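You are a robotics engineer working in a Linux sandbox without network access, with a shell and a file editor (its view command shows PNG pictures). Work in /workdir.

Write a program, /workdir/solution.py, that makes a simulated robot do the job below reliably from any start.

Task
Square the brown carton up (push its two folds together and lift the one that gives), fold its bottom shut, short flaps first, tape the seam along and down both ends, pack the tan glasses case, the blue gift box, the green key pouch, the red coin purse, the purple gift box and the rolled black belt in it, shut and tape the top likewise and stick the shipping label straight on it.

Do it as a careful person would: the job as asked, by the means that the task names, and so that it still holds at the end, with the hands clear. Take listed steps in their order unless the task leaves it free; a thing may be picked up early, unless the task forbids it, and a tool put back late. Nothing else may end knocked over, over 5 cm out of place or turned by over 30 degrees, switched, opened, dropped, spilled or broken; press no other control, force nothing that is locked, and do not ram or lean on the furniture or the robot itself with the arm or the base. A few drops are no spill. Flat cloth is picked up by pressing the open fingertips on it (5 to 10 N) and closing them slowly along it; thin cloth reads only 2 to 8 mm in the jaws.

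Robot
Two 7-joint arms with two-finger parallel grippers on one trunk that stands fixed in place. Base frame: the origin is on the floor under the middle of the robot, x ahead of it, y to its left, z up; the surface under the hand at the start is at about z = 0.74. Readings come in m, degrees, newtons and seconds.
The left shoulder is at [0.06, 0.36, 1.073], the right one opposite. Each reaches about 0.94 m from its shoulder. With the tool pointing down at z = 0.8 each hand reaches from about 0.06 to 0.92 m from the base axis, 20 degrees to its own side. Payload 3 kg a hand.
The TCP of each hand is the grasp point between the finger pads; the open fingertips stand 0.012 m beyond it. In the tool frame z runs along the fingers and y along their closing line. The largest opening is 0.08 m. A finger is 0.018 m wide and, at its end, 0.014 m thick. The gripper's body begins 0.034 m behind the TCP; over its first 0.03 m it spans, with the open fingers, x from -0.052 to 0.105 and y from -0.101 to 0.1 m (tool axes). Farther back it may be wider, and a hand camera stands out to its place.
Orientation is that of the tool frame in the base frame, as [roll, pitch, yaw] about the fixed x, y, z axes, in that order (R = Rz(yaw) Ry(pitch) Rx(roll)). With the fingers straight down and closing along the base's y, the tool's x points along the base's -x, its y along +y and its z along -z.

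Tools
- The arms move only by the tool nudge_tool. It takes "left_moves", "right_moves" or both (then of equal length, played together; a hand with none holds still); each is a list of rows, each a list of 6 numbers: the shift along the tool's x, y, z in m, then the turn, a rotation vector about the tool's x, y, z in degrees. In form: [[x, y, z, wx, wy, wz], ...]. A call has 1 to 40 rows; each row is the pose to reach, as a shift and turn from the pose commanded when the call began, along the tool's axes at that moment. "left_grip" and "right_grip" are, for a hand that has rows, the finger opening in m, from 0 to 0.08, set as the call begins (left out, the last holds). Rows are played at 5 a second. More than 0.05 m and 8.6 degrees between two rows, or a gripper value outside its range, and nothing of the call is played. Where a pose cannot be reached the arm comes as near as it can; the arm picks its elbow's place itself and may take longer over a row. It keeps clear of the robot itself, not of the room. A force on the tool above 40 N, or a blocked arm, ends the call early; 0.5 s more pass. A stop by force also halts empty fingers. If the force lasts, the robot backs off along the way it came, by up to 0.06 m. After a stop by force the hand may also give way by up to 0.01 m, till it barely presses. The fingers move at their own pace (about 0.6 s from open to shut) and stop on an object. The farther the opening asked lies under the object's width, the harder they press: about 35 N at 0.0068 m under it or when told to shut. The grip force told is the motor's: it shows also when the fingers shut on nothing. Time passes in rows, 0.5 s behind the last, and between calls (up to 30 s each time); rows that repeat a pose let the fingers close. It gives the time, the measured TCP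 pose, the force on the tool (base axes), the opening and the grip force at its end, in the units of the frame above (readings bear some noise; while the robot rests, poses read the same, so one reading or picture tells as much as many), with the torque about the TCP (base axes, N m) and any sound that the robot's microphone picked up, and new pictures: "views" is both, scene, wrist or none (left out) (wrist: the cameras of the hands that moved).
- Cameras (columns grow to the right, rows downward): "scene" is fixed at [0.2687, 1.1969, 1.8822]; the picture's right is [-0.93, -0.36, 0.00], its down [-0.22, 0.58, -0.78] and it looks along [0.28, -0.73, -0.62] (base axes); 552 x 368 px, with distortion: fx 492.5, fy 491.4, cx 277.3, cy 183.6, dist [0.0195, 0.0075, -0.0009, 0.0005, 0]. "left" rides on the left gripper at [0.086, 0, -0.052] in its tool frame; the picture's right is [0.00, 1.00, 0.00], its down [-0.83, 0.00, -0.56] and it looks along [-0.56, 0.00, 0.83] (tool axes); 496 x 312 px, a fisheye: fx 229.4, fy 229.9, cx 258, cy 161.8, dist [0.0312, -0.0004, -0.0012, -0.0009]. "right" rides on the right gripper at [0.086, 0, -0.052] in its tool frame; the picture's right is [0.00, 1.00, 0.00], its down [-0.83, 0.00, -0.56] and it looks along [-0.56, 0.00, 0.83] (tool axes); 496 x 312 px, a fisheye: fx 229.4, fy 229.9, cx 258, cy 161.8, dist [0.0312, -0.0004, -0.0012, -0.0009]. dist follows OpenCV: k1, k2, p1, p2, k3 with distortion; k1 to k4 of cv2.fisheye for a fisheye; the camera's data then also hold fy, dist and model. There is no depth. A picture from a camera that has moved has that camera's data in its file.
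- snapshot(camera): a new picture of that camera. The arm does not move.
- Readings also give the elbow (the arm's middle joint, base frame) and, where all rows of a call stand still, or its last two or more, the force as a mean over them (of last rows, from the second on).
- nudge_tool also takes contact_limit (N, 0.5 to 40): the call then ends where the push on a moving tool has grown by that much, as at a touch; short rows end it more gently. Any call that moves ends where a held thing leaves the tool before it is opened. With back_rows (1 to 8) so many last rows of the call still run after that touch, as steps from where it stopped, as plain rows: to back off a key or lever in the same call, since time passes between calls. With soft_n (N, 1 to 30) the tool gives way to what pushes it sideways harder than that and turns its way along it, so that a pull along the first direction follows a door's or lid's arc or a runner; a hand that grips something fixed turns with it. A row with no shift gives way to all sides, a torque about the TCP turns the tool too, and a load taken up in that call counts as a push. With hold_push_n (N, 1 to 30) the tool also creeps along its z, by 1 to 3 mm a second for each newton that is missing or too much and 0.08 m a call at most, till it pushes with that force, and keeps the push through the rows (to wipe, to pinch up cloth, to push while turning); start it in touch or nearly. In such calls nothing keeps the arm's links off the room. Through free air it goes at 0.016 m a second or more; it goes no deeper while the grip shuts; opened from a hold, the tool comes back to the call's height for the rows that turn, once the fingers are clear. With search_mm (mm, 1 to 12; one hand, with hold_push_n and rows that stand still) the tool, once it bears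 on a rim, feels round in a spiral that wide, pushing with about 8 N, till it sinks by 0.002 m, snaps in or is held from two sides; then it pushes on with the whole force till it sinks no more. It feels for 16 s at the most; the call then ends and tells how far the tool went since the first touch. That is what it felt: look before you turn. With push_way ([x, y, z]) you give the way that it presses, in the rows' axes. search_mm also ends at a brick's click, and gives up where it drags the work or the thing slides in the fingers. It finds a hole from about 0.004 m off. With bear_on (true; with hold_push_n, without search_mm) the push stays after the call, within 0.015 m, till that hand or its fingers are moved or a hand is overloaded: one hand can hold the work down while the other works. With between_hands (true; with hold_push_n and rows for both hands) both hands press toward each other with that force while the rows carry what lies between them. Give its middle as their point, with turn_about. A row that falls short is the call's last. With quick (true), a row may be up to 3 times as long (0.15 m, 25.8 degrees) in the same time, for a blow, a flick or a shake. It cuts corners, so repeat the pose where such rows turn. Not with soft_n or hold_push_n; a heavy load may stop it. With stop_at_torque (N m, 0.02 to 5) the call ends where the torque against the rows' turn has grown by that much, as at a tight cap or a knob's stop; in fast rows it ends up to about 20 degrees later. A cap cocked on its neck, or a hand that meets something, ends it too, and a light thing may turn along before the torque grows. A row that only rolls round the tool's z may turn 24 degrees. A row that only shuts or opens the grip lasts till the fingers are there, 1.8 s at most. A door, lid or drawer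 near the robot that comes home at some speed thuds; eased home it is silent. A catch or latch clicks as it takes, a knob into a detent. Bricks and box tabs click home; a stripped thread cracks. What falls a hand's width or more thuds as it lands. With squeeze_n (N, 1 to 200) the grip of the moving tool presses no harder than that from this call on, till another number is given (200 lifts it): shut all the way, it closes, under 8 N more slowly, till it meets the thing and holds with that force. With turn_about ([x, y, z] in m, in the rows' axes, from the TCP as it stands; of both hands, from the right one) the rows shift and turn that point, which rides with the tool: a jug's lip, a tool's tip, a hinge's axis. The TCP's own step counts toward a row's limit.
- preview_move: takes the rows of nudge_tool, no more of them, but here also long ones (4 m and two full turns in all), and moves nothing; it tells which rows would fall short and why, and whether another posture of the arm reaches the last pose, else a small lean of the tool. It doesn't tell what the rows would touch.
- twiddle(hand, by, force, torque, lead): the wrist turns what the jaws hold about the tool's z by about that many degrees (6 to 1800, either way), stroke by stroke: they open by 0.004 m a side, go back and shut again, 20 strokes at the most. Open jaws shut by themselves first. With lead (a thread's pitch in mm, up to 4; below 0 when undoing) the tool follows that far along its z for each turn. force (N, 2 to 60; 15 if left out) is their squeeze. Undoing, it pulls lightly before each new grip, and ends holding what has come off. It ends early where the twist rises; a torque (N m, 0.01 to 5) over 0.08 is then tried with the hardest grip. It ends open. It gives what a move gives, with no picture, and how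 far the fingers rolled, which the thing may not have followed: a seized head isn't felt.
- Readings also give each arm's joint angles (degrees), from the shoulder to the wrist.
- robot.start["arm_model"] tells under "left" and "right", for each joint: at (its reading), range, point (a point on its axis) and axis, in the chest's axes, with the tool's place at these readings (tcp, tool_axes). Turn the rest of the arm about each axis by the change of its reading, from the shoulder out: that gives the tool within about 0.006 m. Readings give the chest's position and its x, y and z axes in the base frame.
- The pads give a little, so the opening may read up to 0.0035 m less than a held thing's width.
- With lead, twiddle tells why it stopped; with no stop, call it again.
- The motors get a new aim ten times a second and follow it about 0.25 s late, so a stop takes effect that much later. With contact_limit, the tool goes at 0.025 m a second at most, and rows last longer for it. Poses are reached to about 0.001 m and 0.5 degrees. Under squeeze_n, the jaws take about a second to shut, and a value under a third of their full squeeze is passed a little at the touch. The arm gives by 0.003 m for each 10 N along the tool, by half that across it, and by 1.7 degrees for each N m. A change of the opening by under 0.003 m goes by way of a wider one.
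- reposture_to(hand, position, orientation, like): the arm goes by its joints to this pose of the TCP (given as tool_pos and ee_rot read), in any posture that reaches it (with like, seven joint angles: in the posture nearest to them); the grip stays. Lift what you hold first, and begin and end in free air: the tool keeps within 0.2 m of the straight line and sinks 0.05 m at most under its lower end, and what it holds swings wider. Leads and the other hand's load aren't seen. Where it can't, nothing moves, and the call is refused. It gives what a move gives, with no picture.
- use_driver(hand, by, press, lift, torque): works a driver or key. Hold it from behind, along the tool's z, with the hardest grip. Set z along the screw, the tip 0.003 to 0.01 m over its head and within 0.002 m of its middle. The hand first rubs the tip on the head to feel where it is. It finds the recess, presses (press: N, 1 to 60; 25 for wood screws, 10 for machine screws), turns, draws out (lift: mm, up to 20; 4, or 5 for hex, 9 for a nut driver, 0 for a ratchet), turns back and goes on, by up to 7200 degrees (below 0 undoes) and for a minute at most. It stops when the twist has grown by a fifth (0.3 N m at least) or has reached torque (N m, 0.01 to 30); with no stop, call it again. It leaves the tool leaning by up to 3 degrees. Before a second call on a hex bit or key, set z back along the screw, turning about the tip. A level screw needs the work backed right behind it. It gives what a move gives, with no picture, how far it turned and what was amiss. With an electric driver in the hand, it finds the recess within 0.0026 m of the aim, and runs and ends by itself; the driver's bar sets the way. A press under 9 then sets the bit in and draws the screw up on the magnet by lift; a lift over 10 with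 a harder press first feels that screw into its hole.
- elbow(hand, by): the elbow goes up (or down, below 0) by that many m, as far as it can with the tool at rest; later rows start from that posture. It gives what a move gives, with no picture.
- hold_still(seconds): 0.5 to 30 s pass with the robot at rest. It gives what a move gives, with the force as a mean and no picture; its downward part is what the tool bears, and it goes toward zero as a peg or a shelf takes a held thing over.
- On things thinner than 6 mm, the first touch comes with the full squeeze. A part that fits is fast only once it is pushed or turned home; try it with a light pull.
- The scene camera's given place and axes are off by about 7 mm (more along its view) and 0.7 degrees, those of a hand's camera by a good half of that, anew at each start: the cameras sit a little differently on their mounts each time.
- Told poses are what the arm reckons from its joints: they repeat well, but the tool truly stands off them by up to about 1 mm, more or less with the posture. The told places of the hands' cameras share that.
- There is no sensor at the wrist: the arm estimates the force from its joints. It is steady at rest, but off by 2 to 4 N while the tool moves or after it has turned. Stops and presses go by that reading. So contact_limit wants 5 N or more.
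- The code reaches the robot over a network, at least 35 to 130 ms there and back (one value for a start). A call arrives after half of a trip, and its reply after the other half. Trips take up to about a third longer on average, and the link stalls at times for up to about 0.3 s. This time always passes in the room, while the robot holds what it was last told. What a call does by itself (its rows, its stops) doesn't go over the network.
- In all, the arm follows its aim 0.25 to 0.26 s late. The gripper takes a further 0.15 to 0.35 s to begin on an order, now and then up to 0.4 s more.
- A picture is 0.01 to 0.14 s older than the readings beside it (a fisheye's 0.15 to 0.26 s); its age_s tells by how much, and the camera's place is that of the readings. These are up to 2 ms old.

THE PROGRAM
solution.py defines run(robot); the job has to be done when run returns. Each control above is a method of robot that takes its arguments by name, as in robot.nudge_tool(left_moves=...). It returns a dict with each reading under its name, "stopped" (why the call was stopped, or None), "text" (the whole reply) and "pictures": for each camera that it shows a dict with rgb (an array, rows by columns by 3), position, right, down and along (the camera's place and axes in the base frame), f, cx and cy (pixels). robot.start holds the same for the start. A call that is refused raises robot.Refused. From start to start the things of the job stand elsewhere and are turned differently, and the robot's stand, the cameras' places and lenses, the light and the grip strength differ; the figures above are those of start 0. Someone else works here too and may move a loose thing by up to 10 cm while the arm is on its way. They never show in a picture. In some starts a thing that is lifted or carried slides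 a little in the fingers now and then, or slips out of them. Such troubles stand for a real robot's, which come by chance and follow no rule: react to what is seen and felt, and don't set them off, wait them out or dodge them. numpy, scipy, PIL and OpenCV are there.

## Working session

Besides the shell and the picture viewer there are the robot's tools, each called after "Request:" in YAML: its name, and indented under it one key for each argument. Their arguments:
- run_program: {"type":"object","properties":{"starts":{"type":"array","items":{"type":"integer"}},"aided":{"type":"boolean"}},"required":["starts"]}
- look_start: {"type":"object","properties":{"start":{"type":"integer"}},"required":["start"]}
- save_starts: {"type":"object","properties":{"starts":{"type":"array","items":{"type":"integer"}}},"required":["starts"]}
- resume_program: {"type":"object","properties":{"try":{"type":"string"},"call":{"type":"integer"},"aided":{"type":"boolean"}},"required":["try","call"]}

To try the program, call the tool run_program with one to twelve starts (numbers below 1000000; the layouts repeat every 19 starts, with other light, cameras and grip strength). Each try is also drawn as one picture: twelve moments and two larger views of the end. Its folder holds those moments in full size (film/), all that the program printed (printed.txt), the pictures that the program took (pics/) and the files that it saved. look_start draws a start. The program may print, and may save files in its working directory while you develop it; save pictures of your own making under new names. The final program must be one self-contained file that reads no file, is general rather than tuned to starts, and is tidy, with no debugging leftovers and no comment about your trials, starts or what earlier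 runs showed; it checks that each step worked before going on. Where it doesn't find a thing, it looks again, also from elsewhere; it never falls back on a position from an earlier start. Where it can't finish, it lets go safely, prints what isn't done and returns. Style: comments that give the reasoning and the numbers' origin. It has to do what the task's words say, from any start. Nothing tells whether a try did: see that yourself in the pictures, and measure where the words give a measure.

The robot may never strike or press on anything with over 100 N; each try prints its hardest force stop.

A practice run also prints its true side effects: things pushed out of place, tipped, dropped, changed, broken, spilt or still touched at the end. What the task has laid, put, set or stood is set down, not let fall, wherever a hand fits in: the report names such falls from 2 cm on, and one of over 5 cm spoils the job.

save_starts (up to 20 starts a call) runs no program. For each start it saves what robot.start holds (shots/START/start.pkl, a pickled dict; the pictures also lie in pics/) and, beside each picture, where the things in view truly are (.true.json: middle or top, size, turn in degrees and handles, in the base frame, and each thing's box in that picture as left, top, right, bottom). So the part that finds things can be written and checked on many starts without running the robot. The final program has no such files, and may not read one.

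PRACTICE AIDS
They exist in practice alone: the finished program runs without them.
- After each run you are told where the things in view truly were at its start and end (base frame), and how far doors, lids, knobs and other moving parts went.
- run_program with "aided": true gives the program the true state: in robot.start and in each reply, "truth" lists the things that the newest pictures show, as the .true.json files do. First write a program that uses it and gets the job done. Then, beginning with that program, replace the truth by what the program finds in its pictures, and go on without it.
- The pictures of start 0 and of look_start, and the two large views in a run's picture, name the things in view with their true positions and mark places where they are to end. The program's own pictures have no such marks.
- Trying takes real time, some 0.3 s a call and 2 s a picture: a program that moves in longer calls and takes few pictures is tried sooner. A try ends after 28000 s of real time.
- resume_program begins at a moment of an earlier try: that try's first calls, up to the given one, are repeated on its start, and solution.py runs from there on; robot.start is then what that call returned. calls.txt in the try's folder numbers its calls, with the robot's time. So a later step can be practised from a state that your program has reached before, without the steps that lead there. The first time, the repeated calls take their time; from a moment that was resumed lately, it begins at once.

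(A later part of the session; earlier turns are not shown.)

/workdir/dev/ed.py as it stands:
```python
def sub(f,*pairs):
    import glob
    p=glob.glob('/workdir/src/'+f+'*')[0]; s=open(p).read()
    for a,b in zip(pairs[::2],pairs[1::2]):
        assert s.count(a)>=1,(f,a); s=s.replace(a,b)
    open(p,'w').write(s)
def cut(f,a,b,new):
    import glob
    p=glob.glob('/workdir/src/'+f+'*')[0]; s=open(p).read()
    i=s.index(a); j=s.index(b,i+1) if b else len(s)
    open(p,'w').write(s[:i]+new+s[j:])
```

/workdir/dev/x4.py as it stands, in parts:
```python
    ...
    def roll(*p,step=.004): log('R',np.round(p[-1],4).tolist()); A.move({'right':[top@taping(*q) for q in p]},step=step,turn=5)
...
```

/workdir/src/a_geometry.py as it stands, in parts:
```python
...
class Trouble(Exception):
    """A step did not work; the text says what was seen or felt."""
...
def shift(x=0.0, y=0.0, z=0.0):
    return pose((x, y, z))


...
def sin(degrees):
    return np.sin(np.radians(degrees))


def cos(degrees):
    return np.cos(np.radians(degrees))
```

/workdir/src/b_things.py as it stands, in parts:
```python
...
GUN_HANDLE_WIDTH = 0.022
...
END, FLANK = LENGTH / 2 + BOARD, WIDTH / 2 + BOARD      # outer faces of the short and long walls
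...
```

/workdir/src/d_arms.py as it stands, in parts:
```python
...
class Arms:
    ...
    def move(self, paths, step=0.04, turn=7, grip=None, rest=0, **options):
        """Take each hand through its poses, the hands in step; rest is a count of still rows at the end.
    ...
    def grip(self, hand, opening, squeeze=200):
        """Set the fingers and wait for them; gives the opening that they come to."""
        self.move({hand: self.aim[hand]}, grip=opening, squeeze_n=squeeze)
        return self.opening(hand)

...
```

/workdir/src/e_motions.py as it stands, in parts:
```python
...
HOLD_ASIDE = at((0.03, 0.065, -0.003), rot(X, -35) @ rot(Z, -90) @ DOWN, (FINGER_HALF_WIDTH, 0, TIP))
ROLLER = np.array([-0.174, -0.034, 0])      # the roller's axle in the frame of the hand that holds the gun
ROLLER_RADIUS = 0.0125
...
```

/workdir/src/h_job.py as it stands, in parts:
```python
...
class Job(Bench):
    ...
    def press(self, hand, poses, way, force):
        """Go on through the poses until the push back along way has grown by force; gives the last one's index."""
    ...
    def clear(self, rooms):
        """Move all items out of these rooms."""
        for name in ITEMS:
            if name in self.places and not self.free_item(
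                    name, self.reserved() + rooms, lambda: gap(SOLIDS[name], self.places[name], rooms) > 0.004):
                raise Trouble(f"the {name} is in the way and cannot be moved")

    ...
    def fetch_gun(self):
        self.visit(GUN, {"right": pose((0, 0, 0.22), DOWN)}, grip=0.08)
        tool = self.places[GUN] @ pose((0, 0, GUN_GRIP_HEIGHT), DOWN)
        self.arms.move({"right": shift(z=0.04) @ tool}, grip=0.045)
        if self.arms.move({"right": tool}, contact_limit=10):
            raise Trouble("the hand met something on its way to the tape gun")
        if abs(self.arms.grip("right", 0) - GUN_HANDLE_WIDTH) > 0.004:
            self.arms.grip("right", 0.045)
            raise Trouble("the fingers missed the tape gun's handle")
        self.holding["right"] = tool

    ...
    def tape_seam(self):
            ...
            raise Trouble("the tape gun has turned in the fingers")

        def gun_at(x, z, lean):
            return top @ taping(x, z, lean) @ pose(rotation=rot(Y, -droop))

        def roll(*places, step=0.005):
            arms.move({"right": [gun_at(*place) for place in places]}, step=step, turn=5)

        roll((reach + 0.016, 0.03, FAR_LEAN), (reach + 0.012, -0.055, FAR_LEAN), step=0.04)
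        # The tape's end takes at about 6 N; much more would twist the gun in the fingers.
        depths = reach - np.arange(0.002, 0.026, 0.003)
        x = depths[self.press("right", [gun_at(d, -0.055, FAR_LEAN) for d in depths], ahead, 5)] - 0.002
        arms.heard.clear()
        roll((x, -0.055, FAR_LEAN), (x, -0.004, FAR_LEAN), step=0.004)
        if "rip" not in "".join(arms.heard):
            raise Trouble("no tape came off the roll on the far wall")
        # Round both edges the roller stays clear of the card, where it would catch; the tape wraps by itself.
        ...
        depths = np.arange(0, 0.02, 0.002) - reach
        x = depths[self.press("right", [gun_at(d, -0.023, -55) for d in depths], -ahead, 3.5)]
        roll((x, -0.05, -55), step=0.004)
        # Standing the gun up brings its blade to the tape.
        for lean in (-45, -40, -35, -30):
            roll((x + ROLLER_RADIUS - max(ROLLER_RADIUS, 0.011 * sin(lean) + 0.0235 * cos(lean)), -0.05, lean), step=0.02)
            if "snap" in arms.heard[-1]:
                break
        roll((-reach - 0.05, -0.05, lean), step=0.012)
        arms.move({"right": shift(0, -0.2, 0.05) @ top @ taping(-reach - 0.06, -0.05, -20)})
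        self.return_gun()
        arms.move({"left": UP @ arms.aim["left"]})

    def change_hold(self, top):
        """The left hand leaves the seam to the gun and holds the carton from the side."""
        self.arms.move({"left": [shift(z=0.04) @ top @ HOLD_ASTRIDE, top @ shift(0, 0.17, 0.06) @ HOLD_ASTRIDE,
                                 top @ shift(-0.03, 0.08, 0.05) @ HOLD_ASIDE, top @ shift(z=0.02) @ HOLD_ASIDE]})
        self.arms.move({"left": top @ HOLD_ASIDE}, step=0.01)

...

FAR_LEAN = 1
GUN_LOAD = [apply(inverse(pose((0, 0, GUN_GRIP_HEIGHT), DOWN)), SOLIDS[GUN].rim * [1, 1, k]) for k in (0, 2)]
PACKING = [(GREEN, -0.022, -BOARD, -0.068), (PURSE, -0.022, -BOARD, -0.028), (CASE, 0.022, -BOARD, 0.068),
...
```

```bash
cd /workdir && cat src/z_debug.py src/mk.py dev/x4.py dev/x3.py dev/sum.sh dev/step.sh dev/ed.py dev/off.py
```

```text
# ======== debug harness
import pickle, base64, traceback, time as _time
def log(*a):
    with open('log.txt','a') as f: f.write(' '.join(map(str,a))+'\n')
print=log
def _p(T): return '%.0f %.0f %.0f'%tuple(T[:3,3]*1000)
class Spy:
    def __init__(s,r): s.r=r; s.start=r.start; s.Refused=r.Refused; s.n=N0; s.truth={}; s.fresh={}; s.ang={}
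    def __getattr__(s,name):
        def call(**k):
            s.n+=1
            try: r=getattr(s.r,name)(**k)
            except Exception as e: log(' c%d'%s.n,name,'REFUSED',e); raise
            if name=='snapshot':
                s.fresh={t['name']:t for t in r.get('truth') or []}; s.truth.update(s.fresh); o=['%s=%.0f'%(''.join(w[0] for w in n.split()[2:]),t['now']) for n,t in s.fresh.items() if 'now' in t and abs(t['now']-s.ang.get(n,0))>.7]
                s.ang.update({n:t['now'] for n,t in s.fresh.items() if 'now' in t and abs(t['now']-s.ang.get(n,0))>.7})
                if o: log(' c%d snap'%s.n,*o)
                return r
            if name=='preview_move': return r
            o=' c%d t%.0f'%(s.n,r['clock'])
            if name!='nudge_tool': o+=' '+name
            for h in HANDS:
                if h+'_moves' in k or name=='hold_still' or k.get('hand')==h: o+=' |%s %s F%s w%.0f'%(h[0].upper(),' '.join('%.0f'%(x*1000) for x in r[h+'_tool_pos']),','.join('%d'%round(x) for x in r[h+'_wrist_force']),r[h+'_grip_width']*1000)
            if 'right_moves' in k and abs(r['right_grip_width']-.023)<.002 and r['right_grasp_force']>10: o+=' T%s'%','.join('%.1f'%x for x in r['right_torque'])+' w%.1f'%(r['right_grip_width']*1000)
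            log(o,r.get('heard') or '',*(['STOP',r['stopped'][:260]] if r['stopped'] else []),*['SHORT '+l[:220] for l in r['text'].split('\n') if 'out of reach' in l])
            return r
        return call
def _true(job,name):
    d=job.arms.robot.truth; n={GUN:'red tape gun',CARTON:'brown carton'}.get(name,name)
    if name==CARTON and job.carton_solid.halves[0,0]<0.13:
        t=d.get('brown carton inside'); return t and level(*t['top'][:2],t['yaw'])
    if n not in d: return None
    L=level(*d[n]['centre'][:2],d[n]['yaw'])
    if name==GUN: return L@shift(-.055,-.017)
    if name==LABEL: return L@level(0,0,90,0)
    if name==CARTON: return L@level(0,0,90,0)@shift(0,-.085 if job.carton_solid.halves[0,2]<.01 else 0)
    return L
def _err(job,name):
    T=_true(job,name); P=job.places[name]
    return '%s (%.0f %.0f %.1f)'%(name.split()[0],*P[:2,3]*1000,yaw_of(P))+('' if T is None else ' err(%.0f %.0f %.0f)'%(*(P-T)[:2,3]*1000,wrap(yaw_of(P)-yaw_of(T),180)*(name!=BELT)))
_fit,_search,_sup=fit,search,[]
def fit(*a,**k):
    r=_fit(*a,**k); _sup.append('f'+','.join('%.2f'%x for x in r[1])); return r
def search(*a,**k):
    r=_search(*a,**k); _sup.append('s%.2f'%r[1]); return r
class Dbg(Job):
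    def look(s,*h):
        s.arms.robot.truth={} if not getattr(s,'_sv',0) else s.arms.robot.truth
        V=super().look(*h)
        for v in V: v.src=(dict(v.picture,rgb=cv2.imencode('.png',np.uint8(v.picture['rgb']))[1]),v.hand,s.arms.tool(v.hand),s.arms.opening(v.hand))
        return V
    def locate(s,name,views,*a,**k):
        pickle.dump(dict(name=name,views=[v.src for v in views],mounts=s.mounts,prior=s.places[name],true=_true(s,name),carton=(s.carton_solid.halves[0],s.middle,s.short,s.long),places=s.places,truth=s.arms.robot.truth),open('loc_%d.pkl'%s.arms.robot.n,'wb'))
        _sup.clear(); r=super().locate(name,views,*a,**k); log('LOC',_err(s,name),'off',r and round(r*1000),*_sup); return r
    def survey(s,names,*a,**k):
        _sup.clear(); s._sv=1
        try: r=super().survey(names,*a,**k)
        finally: s._sv=0; log('SURVEY',*_sup)
        pickle.dump(dict(names=names,views=[v.src for v in r],mounts=s.mounts,true={n:_true(s,n) for n in names}),open('sur_%d.pkl'%s.arms.robot.n,'wb'))
        log('SURVEY',*[_err(s,n) for n in names],*[np.round(m*([1000]*3+[57.3]*3),1) for m in s.mounts.values()]); return r
    def shift_item(s,name,hold,goal):
        log('SHIFT',name,hold.hand,'carry' if hold.width else 'slide',_p(goal)); return super().shift_item(name,hold,goal)
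    def steps(s):
        def wrapped(i,text,f):
            def g():
                st={k:v for k,v in s.__dict__.items() if k not in('arms','carton_shape','carton_solid')}; st['aim']=s.arms.aim
                st['cs']=s.carton_shape.__dict__; st['cl']=s.carton_solid.__dict__
                pickle.dump((i,s.arms.robot.n,st),open('state_%d.pkl'%s.arms.robot.n,'wb')); log('STEP',i,text,'@%d'%s.arms.robot.n)
                try: f()
                except Trouble as e: log('TROUBLE',e); raise
            return g
        return [(t,wrapped(i,t,f)) for i,(t,f) in enumerate(super().steps())][FIRST:LAST+1]
def peek(job,cam='scene'): job.arms.robot.snapshot(camera=cam)
def run(robot):
    job=Dbg(Spy(robot))
    if STATE:
        import zlib
        st=pickle.loads(zlib.decompress(base64.b64decode(STATE)))[2]; job.arms.aim=st.pop('aim')
        job.carton_shape=Shape.__new__(Shape); job.carton_shape.__dict__=st.pop('cs'); job.carton_solid=Solid.__new__(Solid); job.carton_solid.__dict__=st.pop('cl')
        job.__dict__.update(st); h=job.carton_solid.halves[0]
        job.carton_shape,job.carton_solid=standing(job.middle,job.short,job.long) if h[0]<.13 else (FLAT_SHAPE,FLAT_SOLID) if h[2]<.01 else lying(88)
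    try:
        if 'experiment' in globals(): experiment(job)
        elif hasattr(job,'do'): job.do()
        else:
            for t,f in job.steps(): f()
    except Trouble: pass
    except Exception: log('EXC',traceback.format_exc()[-700:])
    log('END @%d'%job.arms.robot.n)
#!/usr/bin/env python3
# mk.py final | mk.py LAST [state.pkl] [experiment.py]
import sys,glob,base64,pickle,zlib
src=''.join(open(f).read() for f in sorted(glob.glob('/workdir/src/[a-y]_*.py')))
if sys.argv[1]!='final':
    st=[a for a in sys.argv if a.endswith('.pkl')]; first=n0=0; S=''
    if st: b=open(st[0],'rb').read(); first,n0,_=pickle.loads(b); S=base64.b64encode(zlib.compress(b)).decode()
    src+='\nFIRST,LAST,N0,STATE=%d,%s,%d,%r\n'%(first,sys.argv[1],n0,S)+open('/workdir/src/z_debug.py').read()
    for a in sys.argv[2:]:
        if a.endswith('.py'): src+=open(a).read()
compile(src,'s','exec'); open('/workdir/solution.py','w').write(src); exec(src,{'__name__':'x'})

def experiment(job):
    A=job.arms; A.robot.n=79; job.expect(level(.645,-.001,-14.5),None,None); top=job.long_creases()
    A.settle('right'); A.aim['left']=top@HOLD_ASTRIDE; t=A.aim['right']
    def g(tag):
        peek(job); r=A.robot.truth.get('red tape gun'); log('GUN',tag,np.round(1000*apply(inverse(A.tool('right')),[r['centre']]+r['handles']),1).tolist())
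    g('a'); A.grip('right',.024); A.move({'right':t@shift(-.012)},step=.003); g('pushed'); A.grip('right',0); g('shut'); peek(job,'right')
    ROLLER[0]=-.170
    A.move({"right": shift(z=0.05) @ A.aim["right"]}, step=0.007)
    job.travel({"right": shift(-0.02, -0.22) @ top @ taping(.157, 0.03, 0)}, GUN_LOAD, 0.016, 5); g('up')
    def roll(*p,step=.004): log('R',np.round(p[-1],4).tolist()); A.move({'right':[top@taping(*q) for q in p]},step=step,turn=5)
    roll((.152,.03,1),(.15,-.058,1),step=.04)
    for x in(.138,.135,.132,.129,.126,.123,.120,.117):
        roll((x+.012,-.058,1),(x,-.058,1),step=.01); roll((x,-.03,1))
        if 'rip' in A.heard[-1]: break
    roll((x-.003,-.015,1)); roll((x-.006,-.015,1)); g('pressed'); roll((x-.003,-.004,1))
    roll((.136, 0, 1), (END + 0.011, 0.008, 1), (END + 0.005, 0.015, 1), (END - 0.004, 0.018, 1), (END - 0.014, 0.018, 0))
    for z in (.016,.014,.012): roll((.11,z,0))
    roll((.04,z,0),step=.008); job.change_hold(top); g('top')
    roll((-0.05, z, -20), step=.01); roll((-0.08, z, -35),step=.01); roll((-0.112, z - 0.002, -50), (-0.12, z - 0.002, -55), step=0.01); g('edge')
    roll((-END - 0.004, z, -55), (-END - 0.012, 0.008, -60), (-.1415, -0.01, -70), (-.1415, -0.023, -78)); g('near')
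    for x in(-.137,-.135,-.133,-.131): roll((x,-.023,-78))
    roll((x,-.05,-78)); g('down')
    for l in(-65,-55,-50,-45,-40,-35,-30):
        roll((x + ROLLER_RADIUS - max(ROLLER_RADIUS, 0.011 * sin(l) + 0.0235 * cos(l)), -0.05, l), step=0.02)
        if 'snap' in A.heard[-1]: break
    g('cut'); roll((-.19,-.05,l),step=.012); g('off')
    A.move({'left':[UP@A.aim['left'],pose([0.75,0.2,1.02],rot(Z,-100)@DOWN),pose([0.80,0.07,.97],rot(Z,-140)@DOWN)]},rest=2); peek(job,'left'); peek(job)

def experiment(job):
    job.places[GUN]=job.places[GUN]@shift(.022)
    for t,f in job.steps(): f()
#!/bin/bash
# sum.sh [run prefix]: log lines other than plain calls
cd /workdir; P=${1:-$(ls runs | tail -1 | cut -c1-3)}
for R in runs/$P*; do echo "## $R"; grep -E -v '^ c[0-9]' $R/log.txt | cut -c1-${W:-420}; grep -E 'STOP|SHORT|REFUSED' $R/log.txt | cut -c1-330; done; date
#!/bin/bash
# step.sh run from [to]: all log lines of these steps
cd /workdir; sed -n "/^STEP $2 /,/^STEP $((${3:-$2}+1)) /p" $(ls -d runs/$1* | tail -1)/log.txt | cut -c1-${W:-230}

def sub(f,*pairs):
    import glob
    p=glob.glob('/workdir/src/'+f+'*')[0]; s=open(p).read()
    for a,b in zip(pairs[::2],pairs[1::2]):
        assert s.count(a)>=1,(f,a); s=s.replace(a,b)
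    open(p,'w').write(s)
def cut(f,a,b,new):
    import glob
    p=glob.glob('/workdir/src/'+f+'*')[0]; s=open(p).read()
    i=s.index(a); j=s.index(b,i+1) if b else len(s)
    open(p,'w').write(s[:i]+new+s[j:])
# offline helpers: loads src modules
import sys,glob,re,json,time; sys.path.insert(0,'/workdir/dev')
for f in sorted(glob.glob('/workdir/src/[a-y]_*.py')): exec(compile(open(f).read(),f,'exec'))
from lay import things as things_
def loadpic(f):
    p=json.load(open(f[:-4]+'.json')); p={k:(np.array(v) if isinstance(v,list) else v) for k,v in p.items()}
    p['rgb']=cv2.imread(f)[...,::-1].copy(); return p
_C=pose([0.086,0,-0.052],np.array([[0,1,0],[-.8268,0,-.5625],[-.5625,0,.8268]]).T)
def loadview(f,mounts,opening=0.08):
    p=loadpic(f); told=pose(p['position'],np.column_stack([p[a] for a in('right','down','along')]))
    return View(p,'left' if 'left' in f else 'right',told@inverse(_C),opening,mounts)
def truth(s):
    d=things_(s%19); o={}
    extra={8:([0.798,-0.173],5),16:([0.777,-0.269],7)}
    if s%19 in extra: d['red tape gun']=dict(centre=extra[s%19][0],yaw=extra[s%19][1])
    L=lambda n,a=0: level(*d[n]['centre'][:2],d[n]['yaw']+a)
    for n in ITEMS: o[n]=L(n)
    o[GUN]=L('red tape gun')@shift(-.055,-.017); o[LABEL]=L('shipping label',90); o[CARTON]=L('brown carton',90)@shift(0,-.085)
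    return o
def yaw_(T): return np.degrees(np.arctan2(T[1,0],T[0,0]))
def draw(view,items,sc=2):
    im=cv2.resize(np.uint8(view.picture['rgb'][...,::-1]*(0.5+0.5*view.open[...,None])),None,fx=sc,fy=sc,interpolation=cv2.INTER_CUBIC)
    for sh,pl in items:
        for q in view.outline(sh,pl)[1]: cv2.circle(im,tuple(np.int32((q+.5)*sc)),1,(0,0,255),-1)
        for q in view.edges(sh,pl,2)[1]: cv2.circle(im,tuple(np.int32((q+.5)*sc)),1,(0,255,255),-1)
    return im[::-1,::-1]
def tile(ims,cols):
    ims=list(ims)
    while len(ims)%cols: ims.append(ims[0]*0)
    return np.vstack([np.hstack(ims[i:i+cols]) for i in range(0,len(ims),cols)])
_COL=dict(table=(140,140,60),wall=(60,160,60),card=(90,140,190),beige=(170,200,220),tan=(30,110,220),tape=(0,200,255),red=(0,0,255),blue=(255,80,0),green=(0,255,0),purple=(200,0,160),dark=(30,30,30),grey=(150,150,150),white=(255,255,255))
def classes(view,sc=1):
    return cv2.resize(np.uint8([_COL[n] for n in COLOUR_NAMES])[view.colour],None,fx=sc,fy=sc,interpolation=cv2.INTER_NEAREST)[::-1,::-1]
def state(f):
    import pickle; return pickle.load(open(f,'rb'))[2]
```

View /workdir/v/a.png

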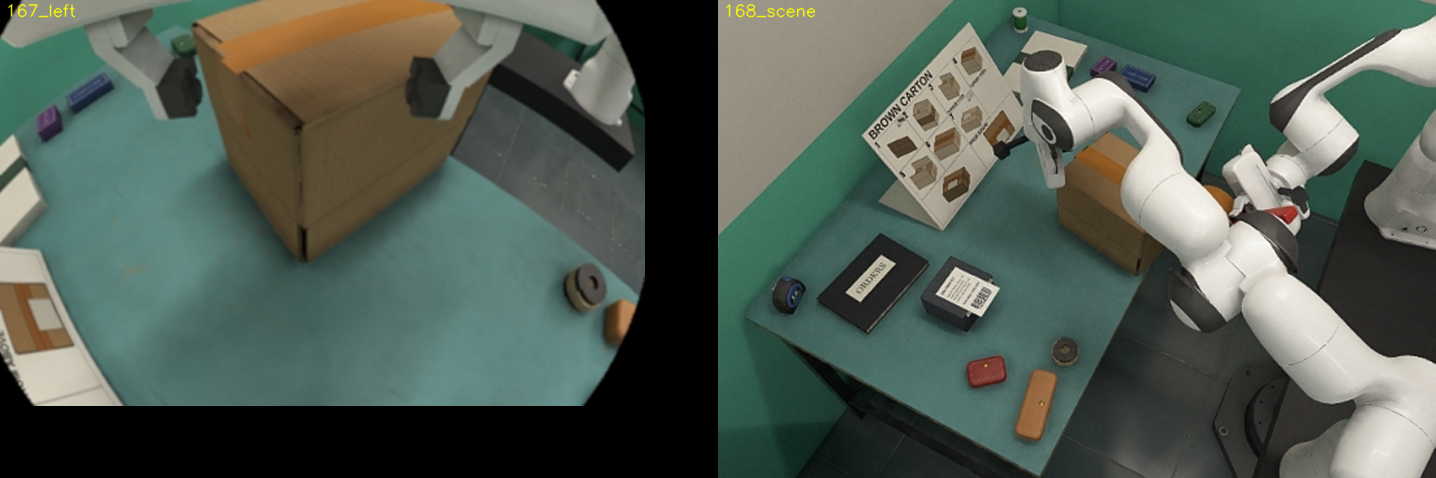

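```bash
cd /workdir && ls runs | tail -3; R=$(ls -d runs/049*); ls $R $R/pics | head -60; cat $R/log.txt | cut -c1-200 | head -150; cat $R/printed.txt | head -60
```

```text
047_start110
048_start110
049_start110
runs/049_start110:
calls.txt
film
film.png
log.txt
pics
printed.txt
solution.py

runs/049_start110/pics:
109_scene.json
109_scene.png
112_scene.json
112_scene.png
114_scene.json
114_scene.png
115_right.json
115_right.png
118_scene.json
118_scene.png
135_scene.json
135_scene.png
145_scene.json
145_scene.png
149_scene.json
149_scene.png
151_scene.json
151_scene.png
157_scene.json
157_scene.png
163_scene.json
163_scene.png
165_scene.json
165_scene.png
167_left.json
167_left.png
168_scene.json
168_scene.png
 c80 snap lbf=91 fbf=89 bbf=90 lw=88 bw=92 rbf=91
GUN a [[-35.8, 17.2, 0.6], [58.5, 1.7, 1.0]]
 c81 t245 |R 716 -318 769 F-1,3,0 w24 
 c82 t246 |R 728 -318 769 F-2,4,-1 w24 
GUN pushed [[-26.9, 18.4, -0.0], [66.4, 3.1, 0.3]]
 c84 t247 |R 729 -318 769 F0,3,-2 w22 T-0.2,-0.2,-0.2 w22.2 
GUN shut [[-27.6, 17.5, 0.4], [66.6, 1.6, 0.4]]
 c87 t250 |R 728 -318 819 F1,1,-4 w22 T-0.2,0.3,-0.3 w21.9 
 c88 t258 |R 810 -270 1126 F-2,-1,-6 w22 T0.5,0.0,-0.5 w21.9 
GUN up [[-27.0, 17.0, 1.4], [66.0, -1.0, -0.2]]
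R [0.15, -0.058, 1.0]
 c90 t260 |R 827 -47 1039 F0,-2,-7 w22 T0.5,-0.0,-0.1 w21.9 
R [0.138, -0.058, 1.0]
 c91 t261 |R 815 -44 1039 F0,0,-6 w22 T0.3,0.0,-0.3 w21.9 
R [0.138, -0.03, 1.0]
 c92 t263 |R 815 -44 1067 F-2,0,-5 w22 T0.2,0.1,-0.5 w21.9 
R [0.135, -0.058, 1.0]
 c93 t265 |R 812 -44 1039 F0,0,-5 w22 T0.2,0.1,-0.2 w21.9 
R [0.135, -0.03, 1.0]
 c94 t267 |R 812 -44 1067 F-1,0,-4 w22 T0.2,-0.1,-0.4 w21.9 
R [0.132, -0.058, 1.0]
 c95 t268 |R 810 -43 1039 F3,1,-6 w22 T0.3,-0.4,-0.3 w21.9 
R [0.132, -0.03, 1.0]
 c96 t270 |R 810 -43 1066 F0,1,-5 w22 T0.1,-0.4,-0.6 w21.9 
R [0.129, -0.058, 1.0]
 c97 t272 |R 808 -43 1039 F1,0,-5 w22 T0.2,-0.7,-0.5 w22.2 
R [0.129, -0.03, 1.0]
 c98 t274 |R 808 -43 1067 F1,-1,-6 w22 T0.1,-0.5,-0.5 w22.2 
R [0.126, -0.058, 1.0]
 c99 t276 |R 805 -43 1040 F2,-1,-6 w22 T0.1,-0.5,-0.5 w22.2 
R [0.126, -0.03, 1.0]
 c100 t278 |R 804 -42 1067 F3,-1,-6 w22 T0.1,-0.6,-0.3 w22.2 
R [0.123, -0.058, 1.0]
 c101 t279 |R 802 -42 1040 F2,1,-4 w22 T0.0,-0.5,-0.4 w22.5 
R [0.123, -0.03, 1.0]
 c102 t281 |R 802 -41 1067 F2,-1,-6 w22 T0.1,-0.6,-0.5 w22.5 rip
R [0.12, -0.015, 1.0]
 c103 t282 |R 800 -41 1082 F2,-2,-7 w23 T0.2,-0.7,-0.5 w22.8 rip
R [0.117, -0.015, 1.0]
 c104 t283 |R 797 -41 1082 F2,-2,-6 w23 T0.1,-0.8,-0.5 w23.1 
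GUN pressed [[-26.9, 18.3, 1.6], [65.2, -5.7, -0.0]]
R [0.12, -0.004, 1.0]
 c106 t284 |R 799 -41 1093 F1,-1,-7 w23 T0.4,-0.4,-0.4 w23.1 
R [0.11, 0.018, 0.0]
 c107 t289 |R 785 -36 1116 F1,1,-5 w22 T0.2,-0.1,-0.2 w21.9 
R [0.11, 0.016, 0.0]
 c108 t290 |R 785 -36 1114 F1,1,-5 w22 T0.2,-0.1,-0.1 w21.9 
R [0.11, 0.014, 0.0]
 c109 t290 |R 785 -36 1112 F1,1,-4 w22 T0.2,-0.1,-0.2 w21.9 
R [0.11, 0.012, 0.0]
 c110 t291 |R 785 -36 1112 F1,2,1 w22 T0.2,0.0,-0.2 w21.9 rip
R [0.04, 0.012, 0.0]
 c111 t293 |R 718 -18 1112 F0,1,3 w22 T0.3,0.1,-0.2 w21.9 rip
 c112 t299 |L 691 55 959 F-1,0,2 w80 
 c113 t300 |L 691 54 944 F-3,1,11 w80 
 c114 snap fbf=90 btf=1 ftf=2
GUN top [[-29.6, 16.4, 1.5], [63.3, -1.2, -0.2]]
R [-0.05, 0.012, -20.0]
 c115 t303 |R 572 19 1113 F-1,0,3 w22 T0.2,-0.4,-0.3 w21.9 rip, rip, rip
R [-0.08, 0.012, -35.0]
 c116 t306 |R 501 38 1100 F-1,0,-1 w22 T0.2,-0.3,-0.3 w21.9 rip
R [-0.12, 0.01, -55.0]
 c117 t308 |R 414 61 1064 F0,1,0 w22 T0.2,-0.6,-0.2 w21.9 rip
 c118 snap bbf=90
GUN edge [[-30.2, 16.5, 0.8], [63.6, -1.3, -0.5]]
R [-0.1415, -0.023, -78.0]
 c119 t316 |R 354 77 975 F-1,-1,-4 w22 T0.2,0.3,-0.3 w21.9 
GUN near [[-28.8, 16.8, 1.2], [64.3, -0.3, -0.7]]
R [-0.137, -0.023, -78.0]
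 c121 t317 |R 360 75 974 F-1,-1,-3 w22 T0.1,0.3,-0.3 w21.9 
R [-0.135, -0.023, -78.0]
 c122 t317 |R 360 75 974 F-2,0,-3 w22 T0.1,0.4,-0.3 w21.9 
R [-0.133, -0.023, -78.0]
 c123 t318 |R 362 75 974 F-5,0,-3 w22 T0.2,0.5,-0.3 w21.9 rip
R [-0.131, -0.023, -78.0]
 c124 t319 |R 363 75 973 F-7,1,-2 w22 T0.1,0.6,-0.3 w21.9 
R [-0.131, -0.05, -78.0]
 c125 t321 |R 363 75 947 F-6,1,-5 w22 T0.4,0.5,-0.2 w21.9 rip
GUN down [[-28.8, 16.4, 1.4], [64.4, -0.5, -0.5]]
R [-0.131, -0.05, -65.0]
 c127 t322 |R 383 69 981 F-4,0,-6 w22 T0.4,0.7,-0.3 w22.2 
R [-0.131, -0.05, -55.0]
 c128 t323 |R 403 64 1004 F-5,-1,-6 w22 T0.5,0.5,-0.5 w22.2 
R [-0.131, -0.05, -50.0]
 c129 t324 |R 414 61 1014 F-3,0,-6 w22 T0.3,0.3,-0.4 w22.2 
R [-0.131, -0.05, -45.0]
 c130 t325 |R 426 58 1023 F-3,1,-6 w22 T0.3,0.4,-0.5 w22.2 
R [-0.131, -0.05, -40.0]
 c131 t325 |R 438 55 1030 F-6,-1,-4 w22 T0.2,0.4,-0.5 w22.2 snap
GUN cut [[-30.1, 15.5, 1.1], [63.7, 0.9, 0.1]]
R [-0.19, -0.05, -40.0]
 c133 t327 |R 382 69 1030 F0,-1,-6 w22 T0.4,0.0,-0.2 w22.2 
GUN off [[-30.4, 15.4, 0.2], [63.5, 0.0, 0.1]]
 c135 t331 |L 801 70 970 F0,1,1 w80 
 c136 snap rw=88
END @137
```

```bash
cd /workdir && python3 -c "
import cv2,glob
f=glob.glob('runs/049*/pics/167_left.png')[0]
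im=cv2.imread(f)[0:200,100:360]
cv2.imwrite('v/a.png',cv2.resize(im,None,fx=4,fy=4,interpolation=cv2.INTER_CUBIC))"
```

```text
(no output)
```

View /workdir/v/a.png

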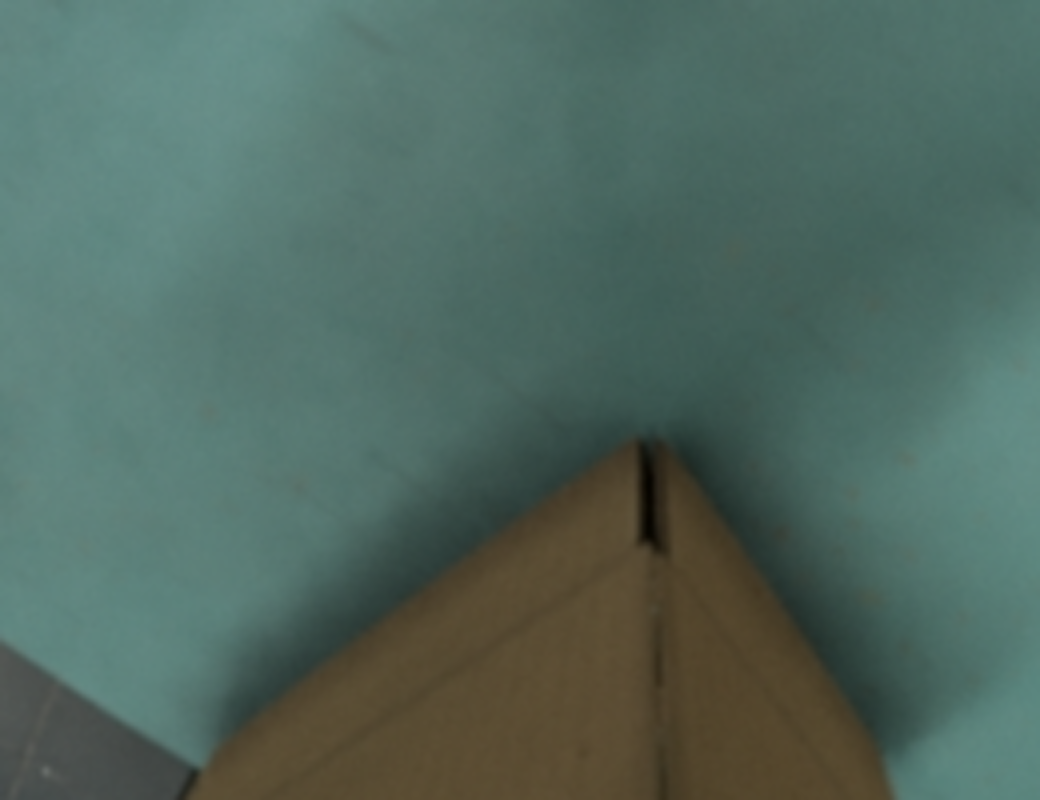

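```bash
cd /workdir && python3 -c "
import cv2,glob,numpy as np
f=glob.glob('runs/049*/pics/167_left.png')[0]
im=cv2.imread(f)[::-1,::-1][0:130,120:330]
a=cv2.resize(im,None,fx=4,fy=4,interpolation=cv2.INTER_CUBIC)
cv2.imwrite('v/a.png',a)"; ls runs/026*/pics runs/029*/pics runs/030*/pics | head -80; cat dev/e15.py
```

```text
runs/026_start2/pics:
135_scene.json
135_scene.png
154_scene.json
154_scene.png
158_left.json
158_left.png

runs/029_start2/pics:
177_scene.json
177_scene.png
180_scene.json
180_scene.png
186_scene.json
186_scene.png
189_left.json
189_left.png

runs/030_start2/pics:
198_scene.json
198_scene.png
201_scene.json
201_scene.png
203_scene.json
203_scene.png
205_scene.json
205_scene.png
208_left.json
208_left.png
209_scene.json
209_scene.png
def run(robot):
    global BX
    b=Bot(robot); b.cmd['right']=G(0.155,-0.05,5); BX=pose([0.6475,-0.024,0.927],rot(Z,-12))
    for x in(0.14,0.134,0.13,0.126,0.122):
        b.go(right=G(x,-0.055,5)); b.rep(str(x),'R')
    for z in(-0.045,-0.035,-0.025,-0.015,-0.004):
        b.go(right=G(0.122,z,5),step=0.005); b.rep(str(z),'R')
    for x,z in((0.13,0.0),(0.131,0.007),(0.127,0.012),(0.12,0.014),(0.11,0.012),(0.09,0.012),(0.04,0.012)):
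        b.go(right=G(x,z,5 if x>0.115 else 0),step=0.005); b.rep('%g %g'%(x,z),'R')
    tr(b,('scene',),('inside','tape'))
    b.go(left=[pose([0,0,0.05])@b.meas('left'),pose([0.6,0.2,1.02],rot(Z,-40)@DOWN)])
    b.go(right=G(-0.05,0.012,-20),step=0.01); b.rep('mid','R')
    b.go(left=[pose([0.75,0.2,1.02],rot(Z,-100)@DOWN),BX@look([0.124,0,-0.02],0.17,rot(Z,-150)@rot(Y,0)@DOWN)]); b.snap('left')
```

View /workdir/v/a.png

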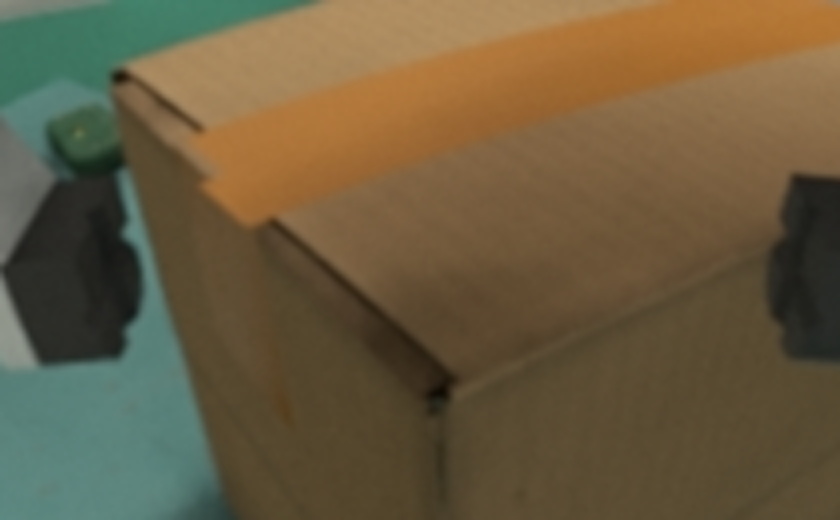

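```bash
cd /workdir
cat > /tmp/p.py <<'E'
exec(open('/workdir/dev/ed.py').read())
sub('e_','ROLLER = np.array([-0.174,','ROLLER = np.array([-0.170,')
sub('h_','''        if abs(self.arms.grip("right", 0) - GUN_HANDLE_WIDTH) > 0.004:''',
'''        # A push on the roller pries the jaws open, unless a finger is braced against the roll.
        self.arms.grip("right", GUN_HANDLE_WIDTH + 0.002)
        tool = tool @ shift(-0.012)
        self.arms.move({"right": tool}, step=0.003)
        if abs(self.arms.grip("right", 0) - GUN_HANDLE_WIDTH) > 0.004:''')
cut('h_','        roll((reach + 0.016, 0.03, FAR_LEAN)','        roll((-reach - 0.05, -0.05, lean)','''        def roll_on(*places, step=0.004):
            """Whether tape was heard to come off the roll on this stretch."""
            arms.heard.clear()
            roll(*places, step=step)
            return "rip" in "".join(arms.heard)

        # Arm and carton give about 13 mm before the tape's end takes; a softer try leaves no mark.
        roll((reach + 0.016, 0.03, 1), (reach + 0.013, -0.058, 1), step=0.04)
        for x in reach - np.arange(0.013, 0.026, 0.003):
            roll((x + 0.012, -0.058, 1), step=0.01)
            if roll_on((x, -0.058, 1), (x, -0.033, 1)):
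                break
        else:
            raise Trouble("no tape came off the roll on the far wall")
        roll((x - 0.002, -0.028, 1), (x - 0.003, -0.004, 1), step=0.004)
        # Round both edges the roller stays clear of the card, where it would catch; the tape wraps by itself.
        roll((reach, 0, 1), (END + 0.011, 0.008, 1), (END + 0.005, 0.016, 1),
             (END - 0.004, 0.02, 1), (END - 0.014, 0.021, 0), step=0.004)
        heights = np.arange(0.018, 0.002, -0.001)
        z = heights[self.press("right", [gun_at(END - 0.014, h, 0) for h in heights], Z, 5)]
        roll((0.04, z, 0), step=0.008)
        self.change_hold(top)
        # The arm cannot fold up enough to keep the gun upright, so it leans more and more.
        if not roll_on((-0.05, z, -20), (-0.08, z, -35), (-0.112, z - 0.002, -50), (-0.12, z - 0.002, -55), step=0.01):
            raise Trouble("no tape came off the roll along the seam")
        roll((-END - 0.004, z, -55), (-END - 0.012, 0.008, -60), (-reach - 0.006, -0.01, -70),
             (-reach - 0.006, -0.023, -78), step=0.006)
        depths = np.arange(-0.002, 0.02, 0.002) - reach
        x = depths[self.press("right", [gun_at(d, -0.023, -78) for d in depths], -ahead, 4.5)]
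        if not roll_on((x, -0.055, -78)):
            raise Trouble("no tape came off the roll on the near wall")
        # Standing the gun up brings its blade to the tape.
        for lean in (-50, -45, -40, -35, -30):
            roll((x + ROLLER_RADIUS - max(ROLLER_RADIUS, 0.011 * sin(lean) + 0.0235 * cos(lean)), -0.055, lean), step=0.02)
            if "snap" in arms.heard[-1]:
                break
''')
sub('h_','FAR_LEAN = 1\n','')
E
python3 /tmp/p.py && src/mk.py 11
```

```text
(no output)
```

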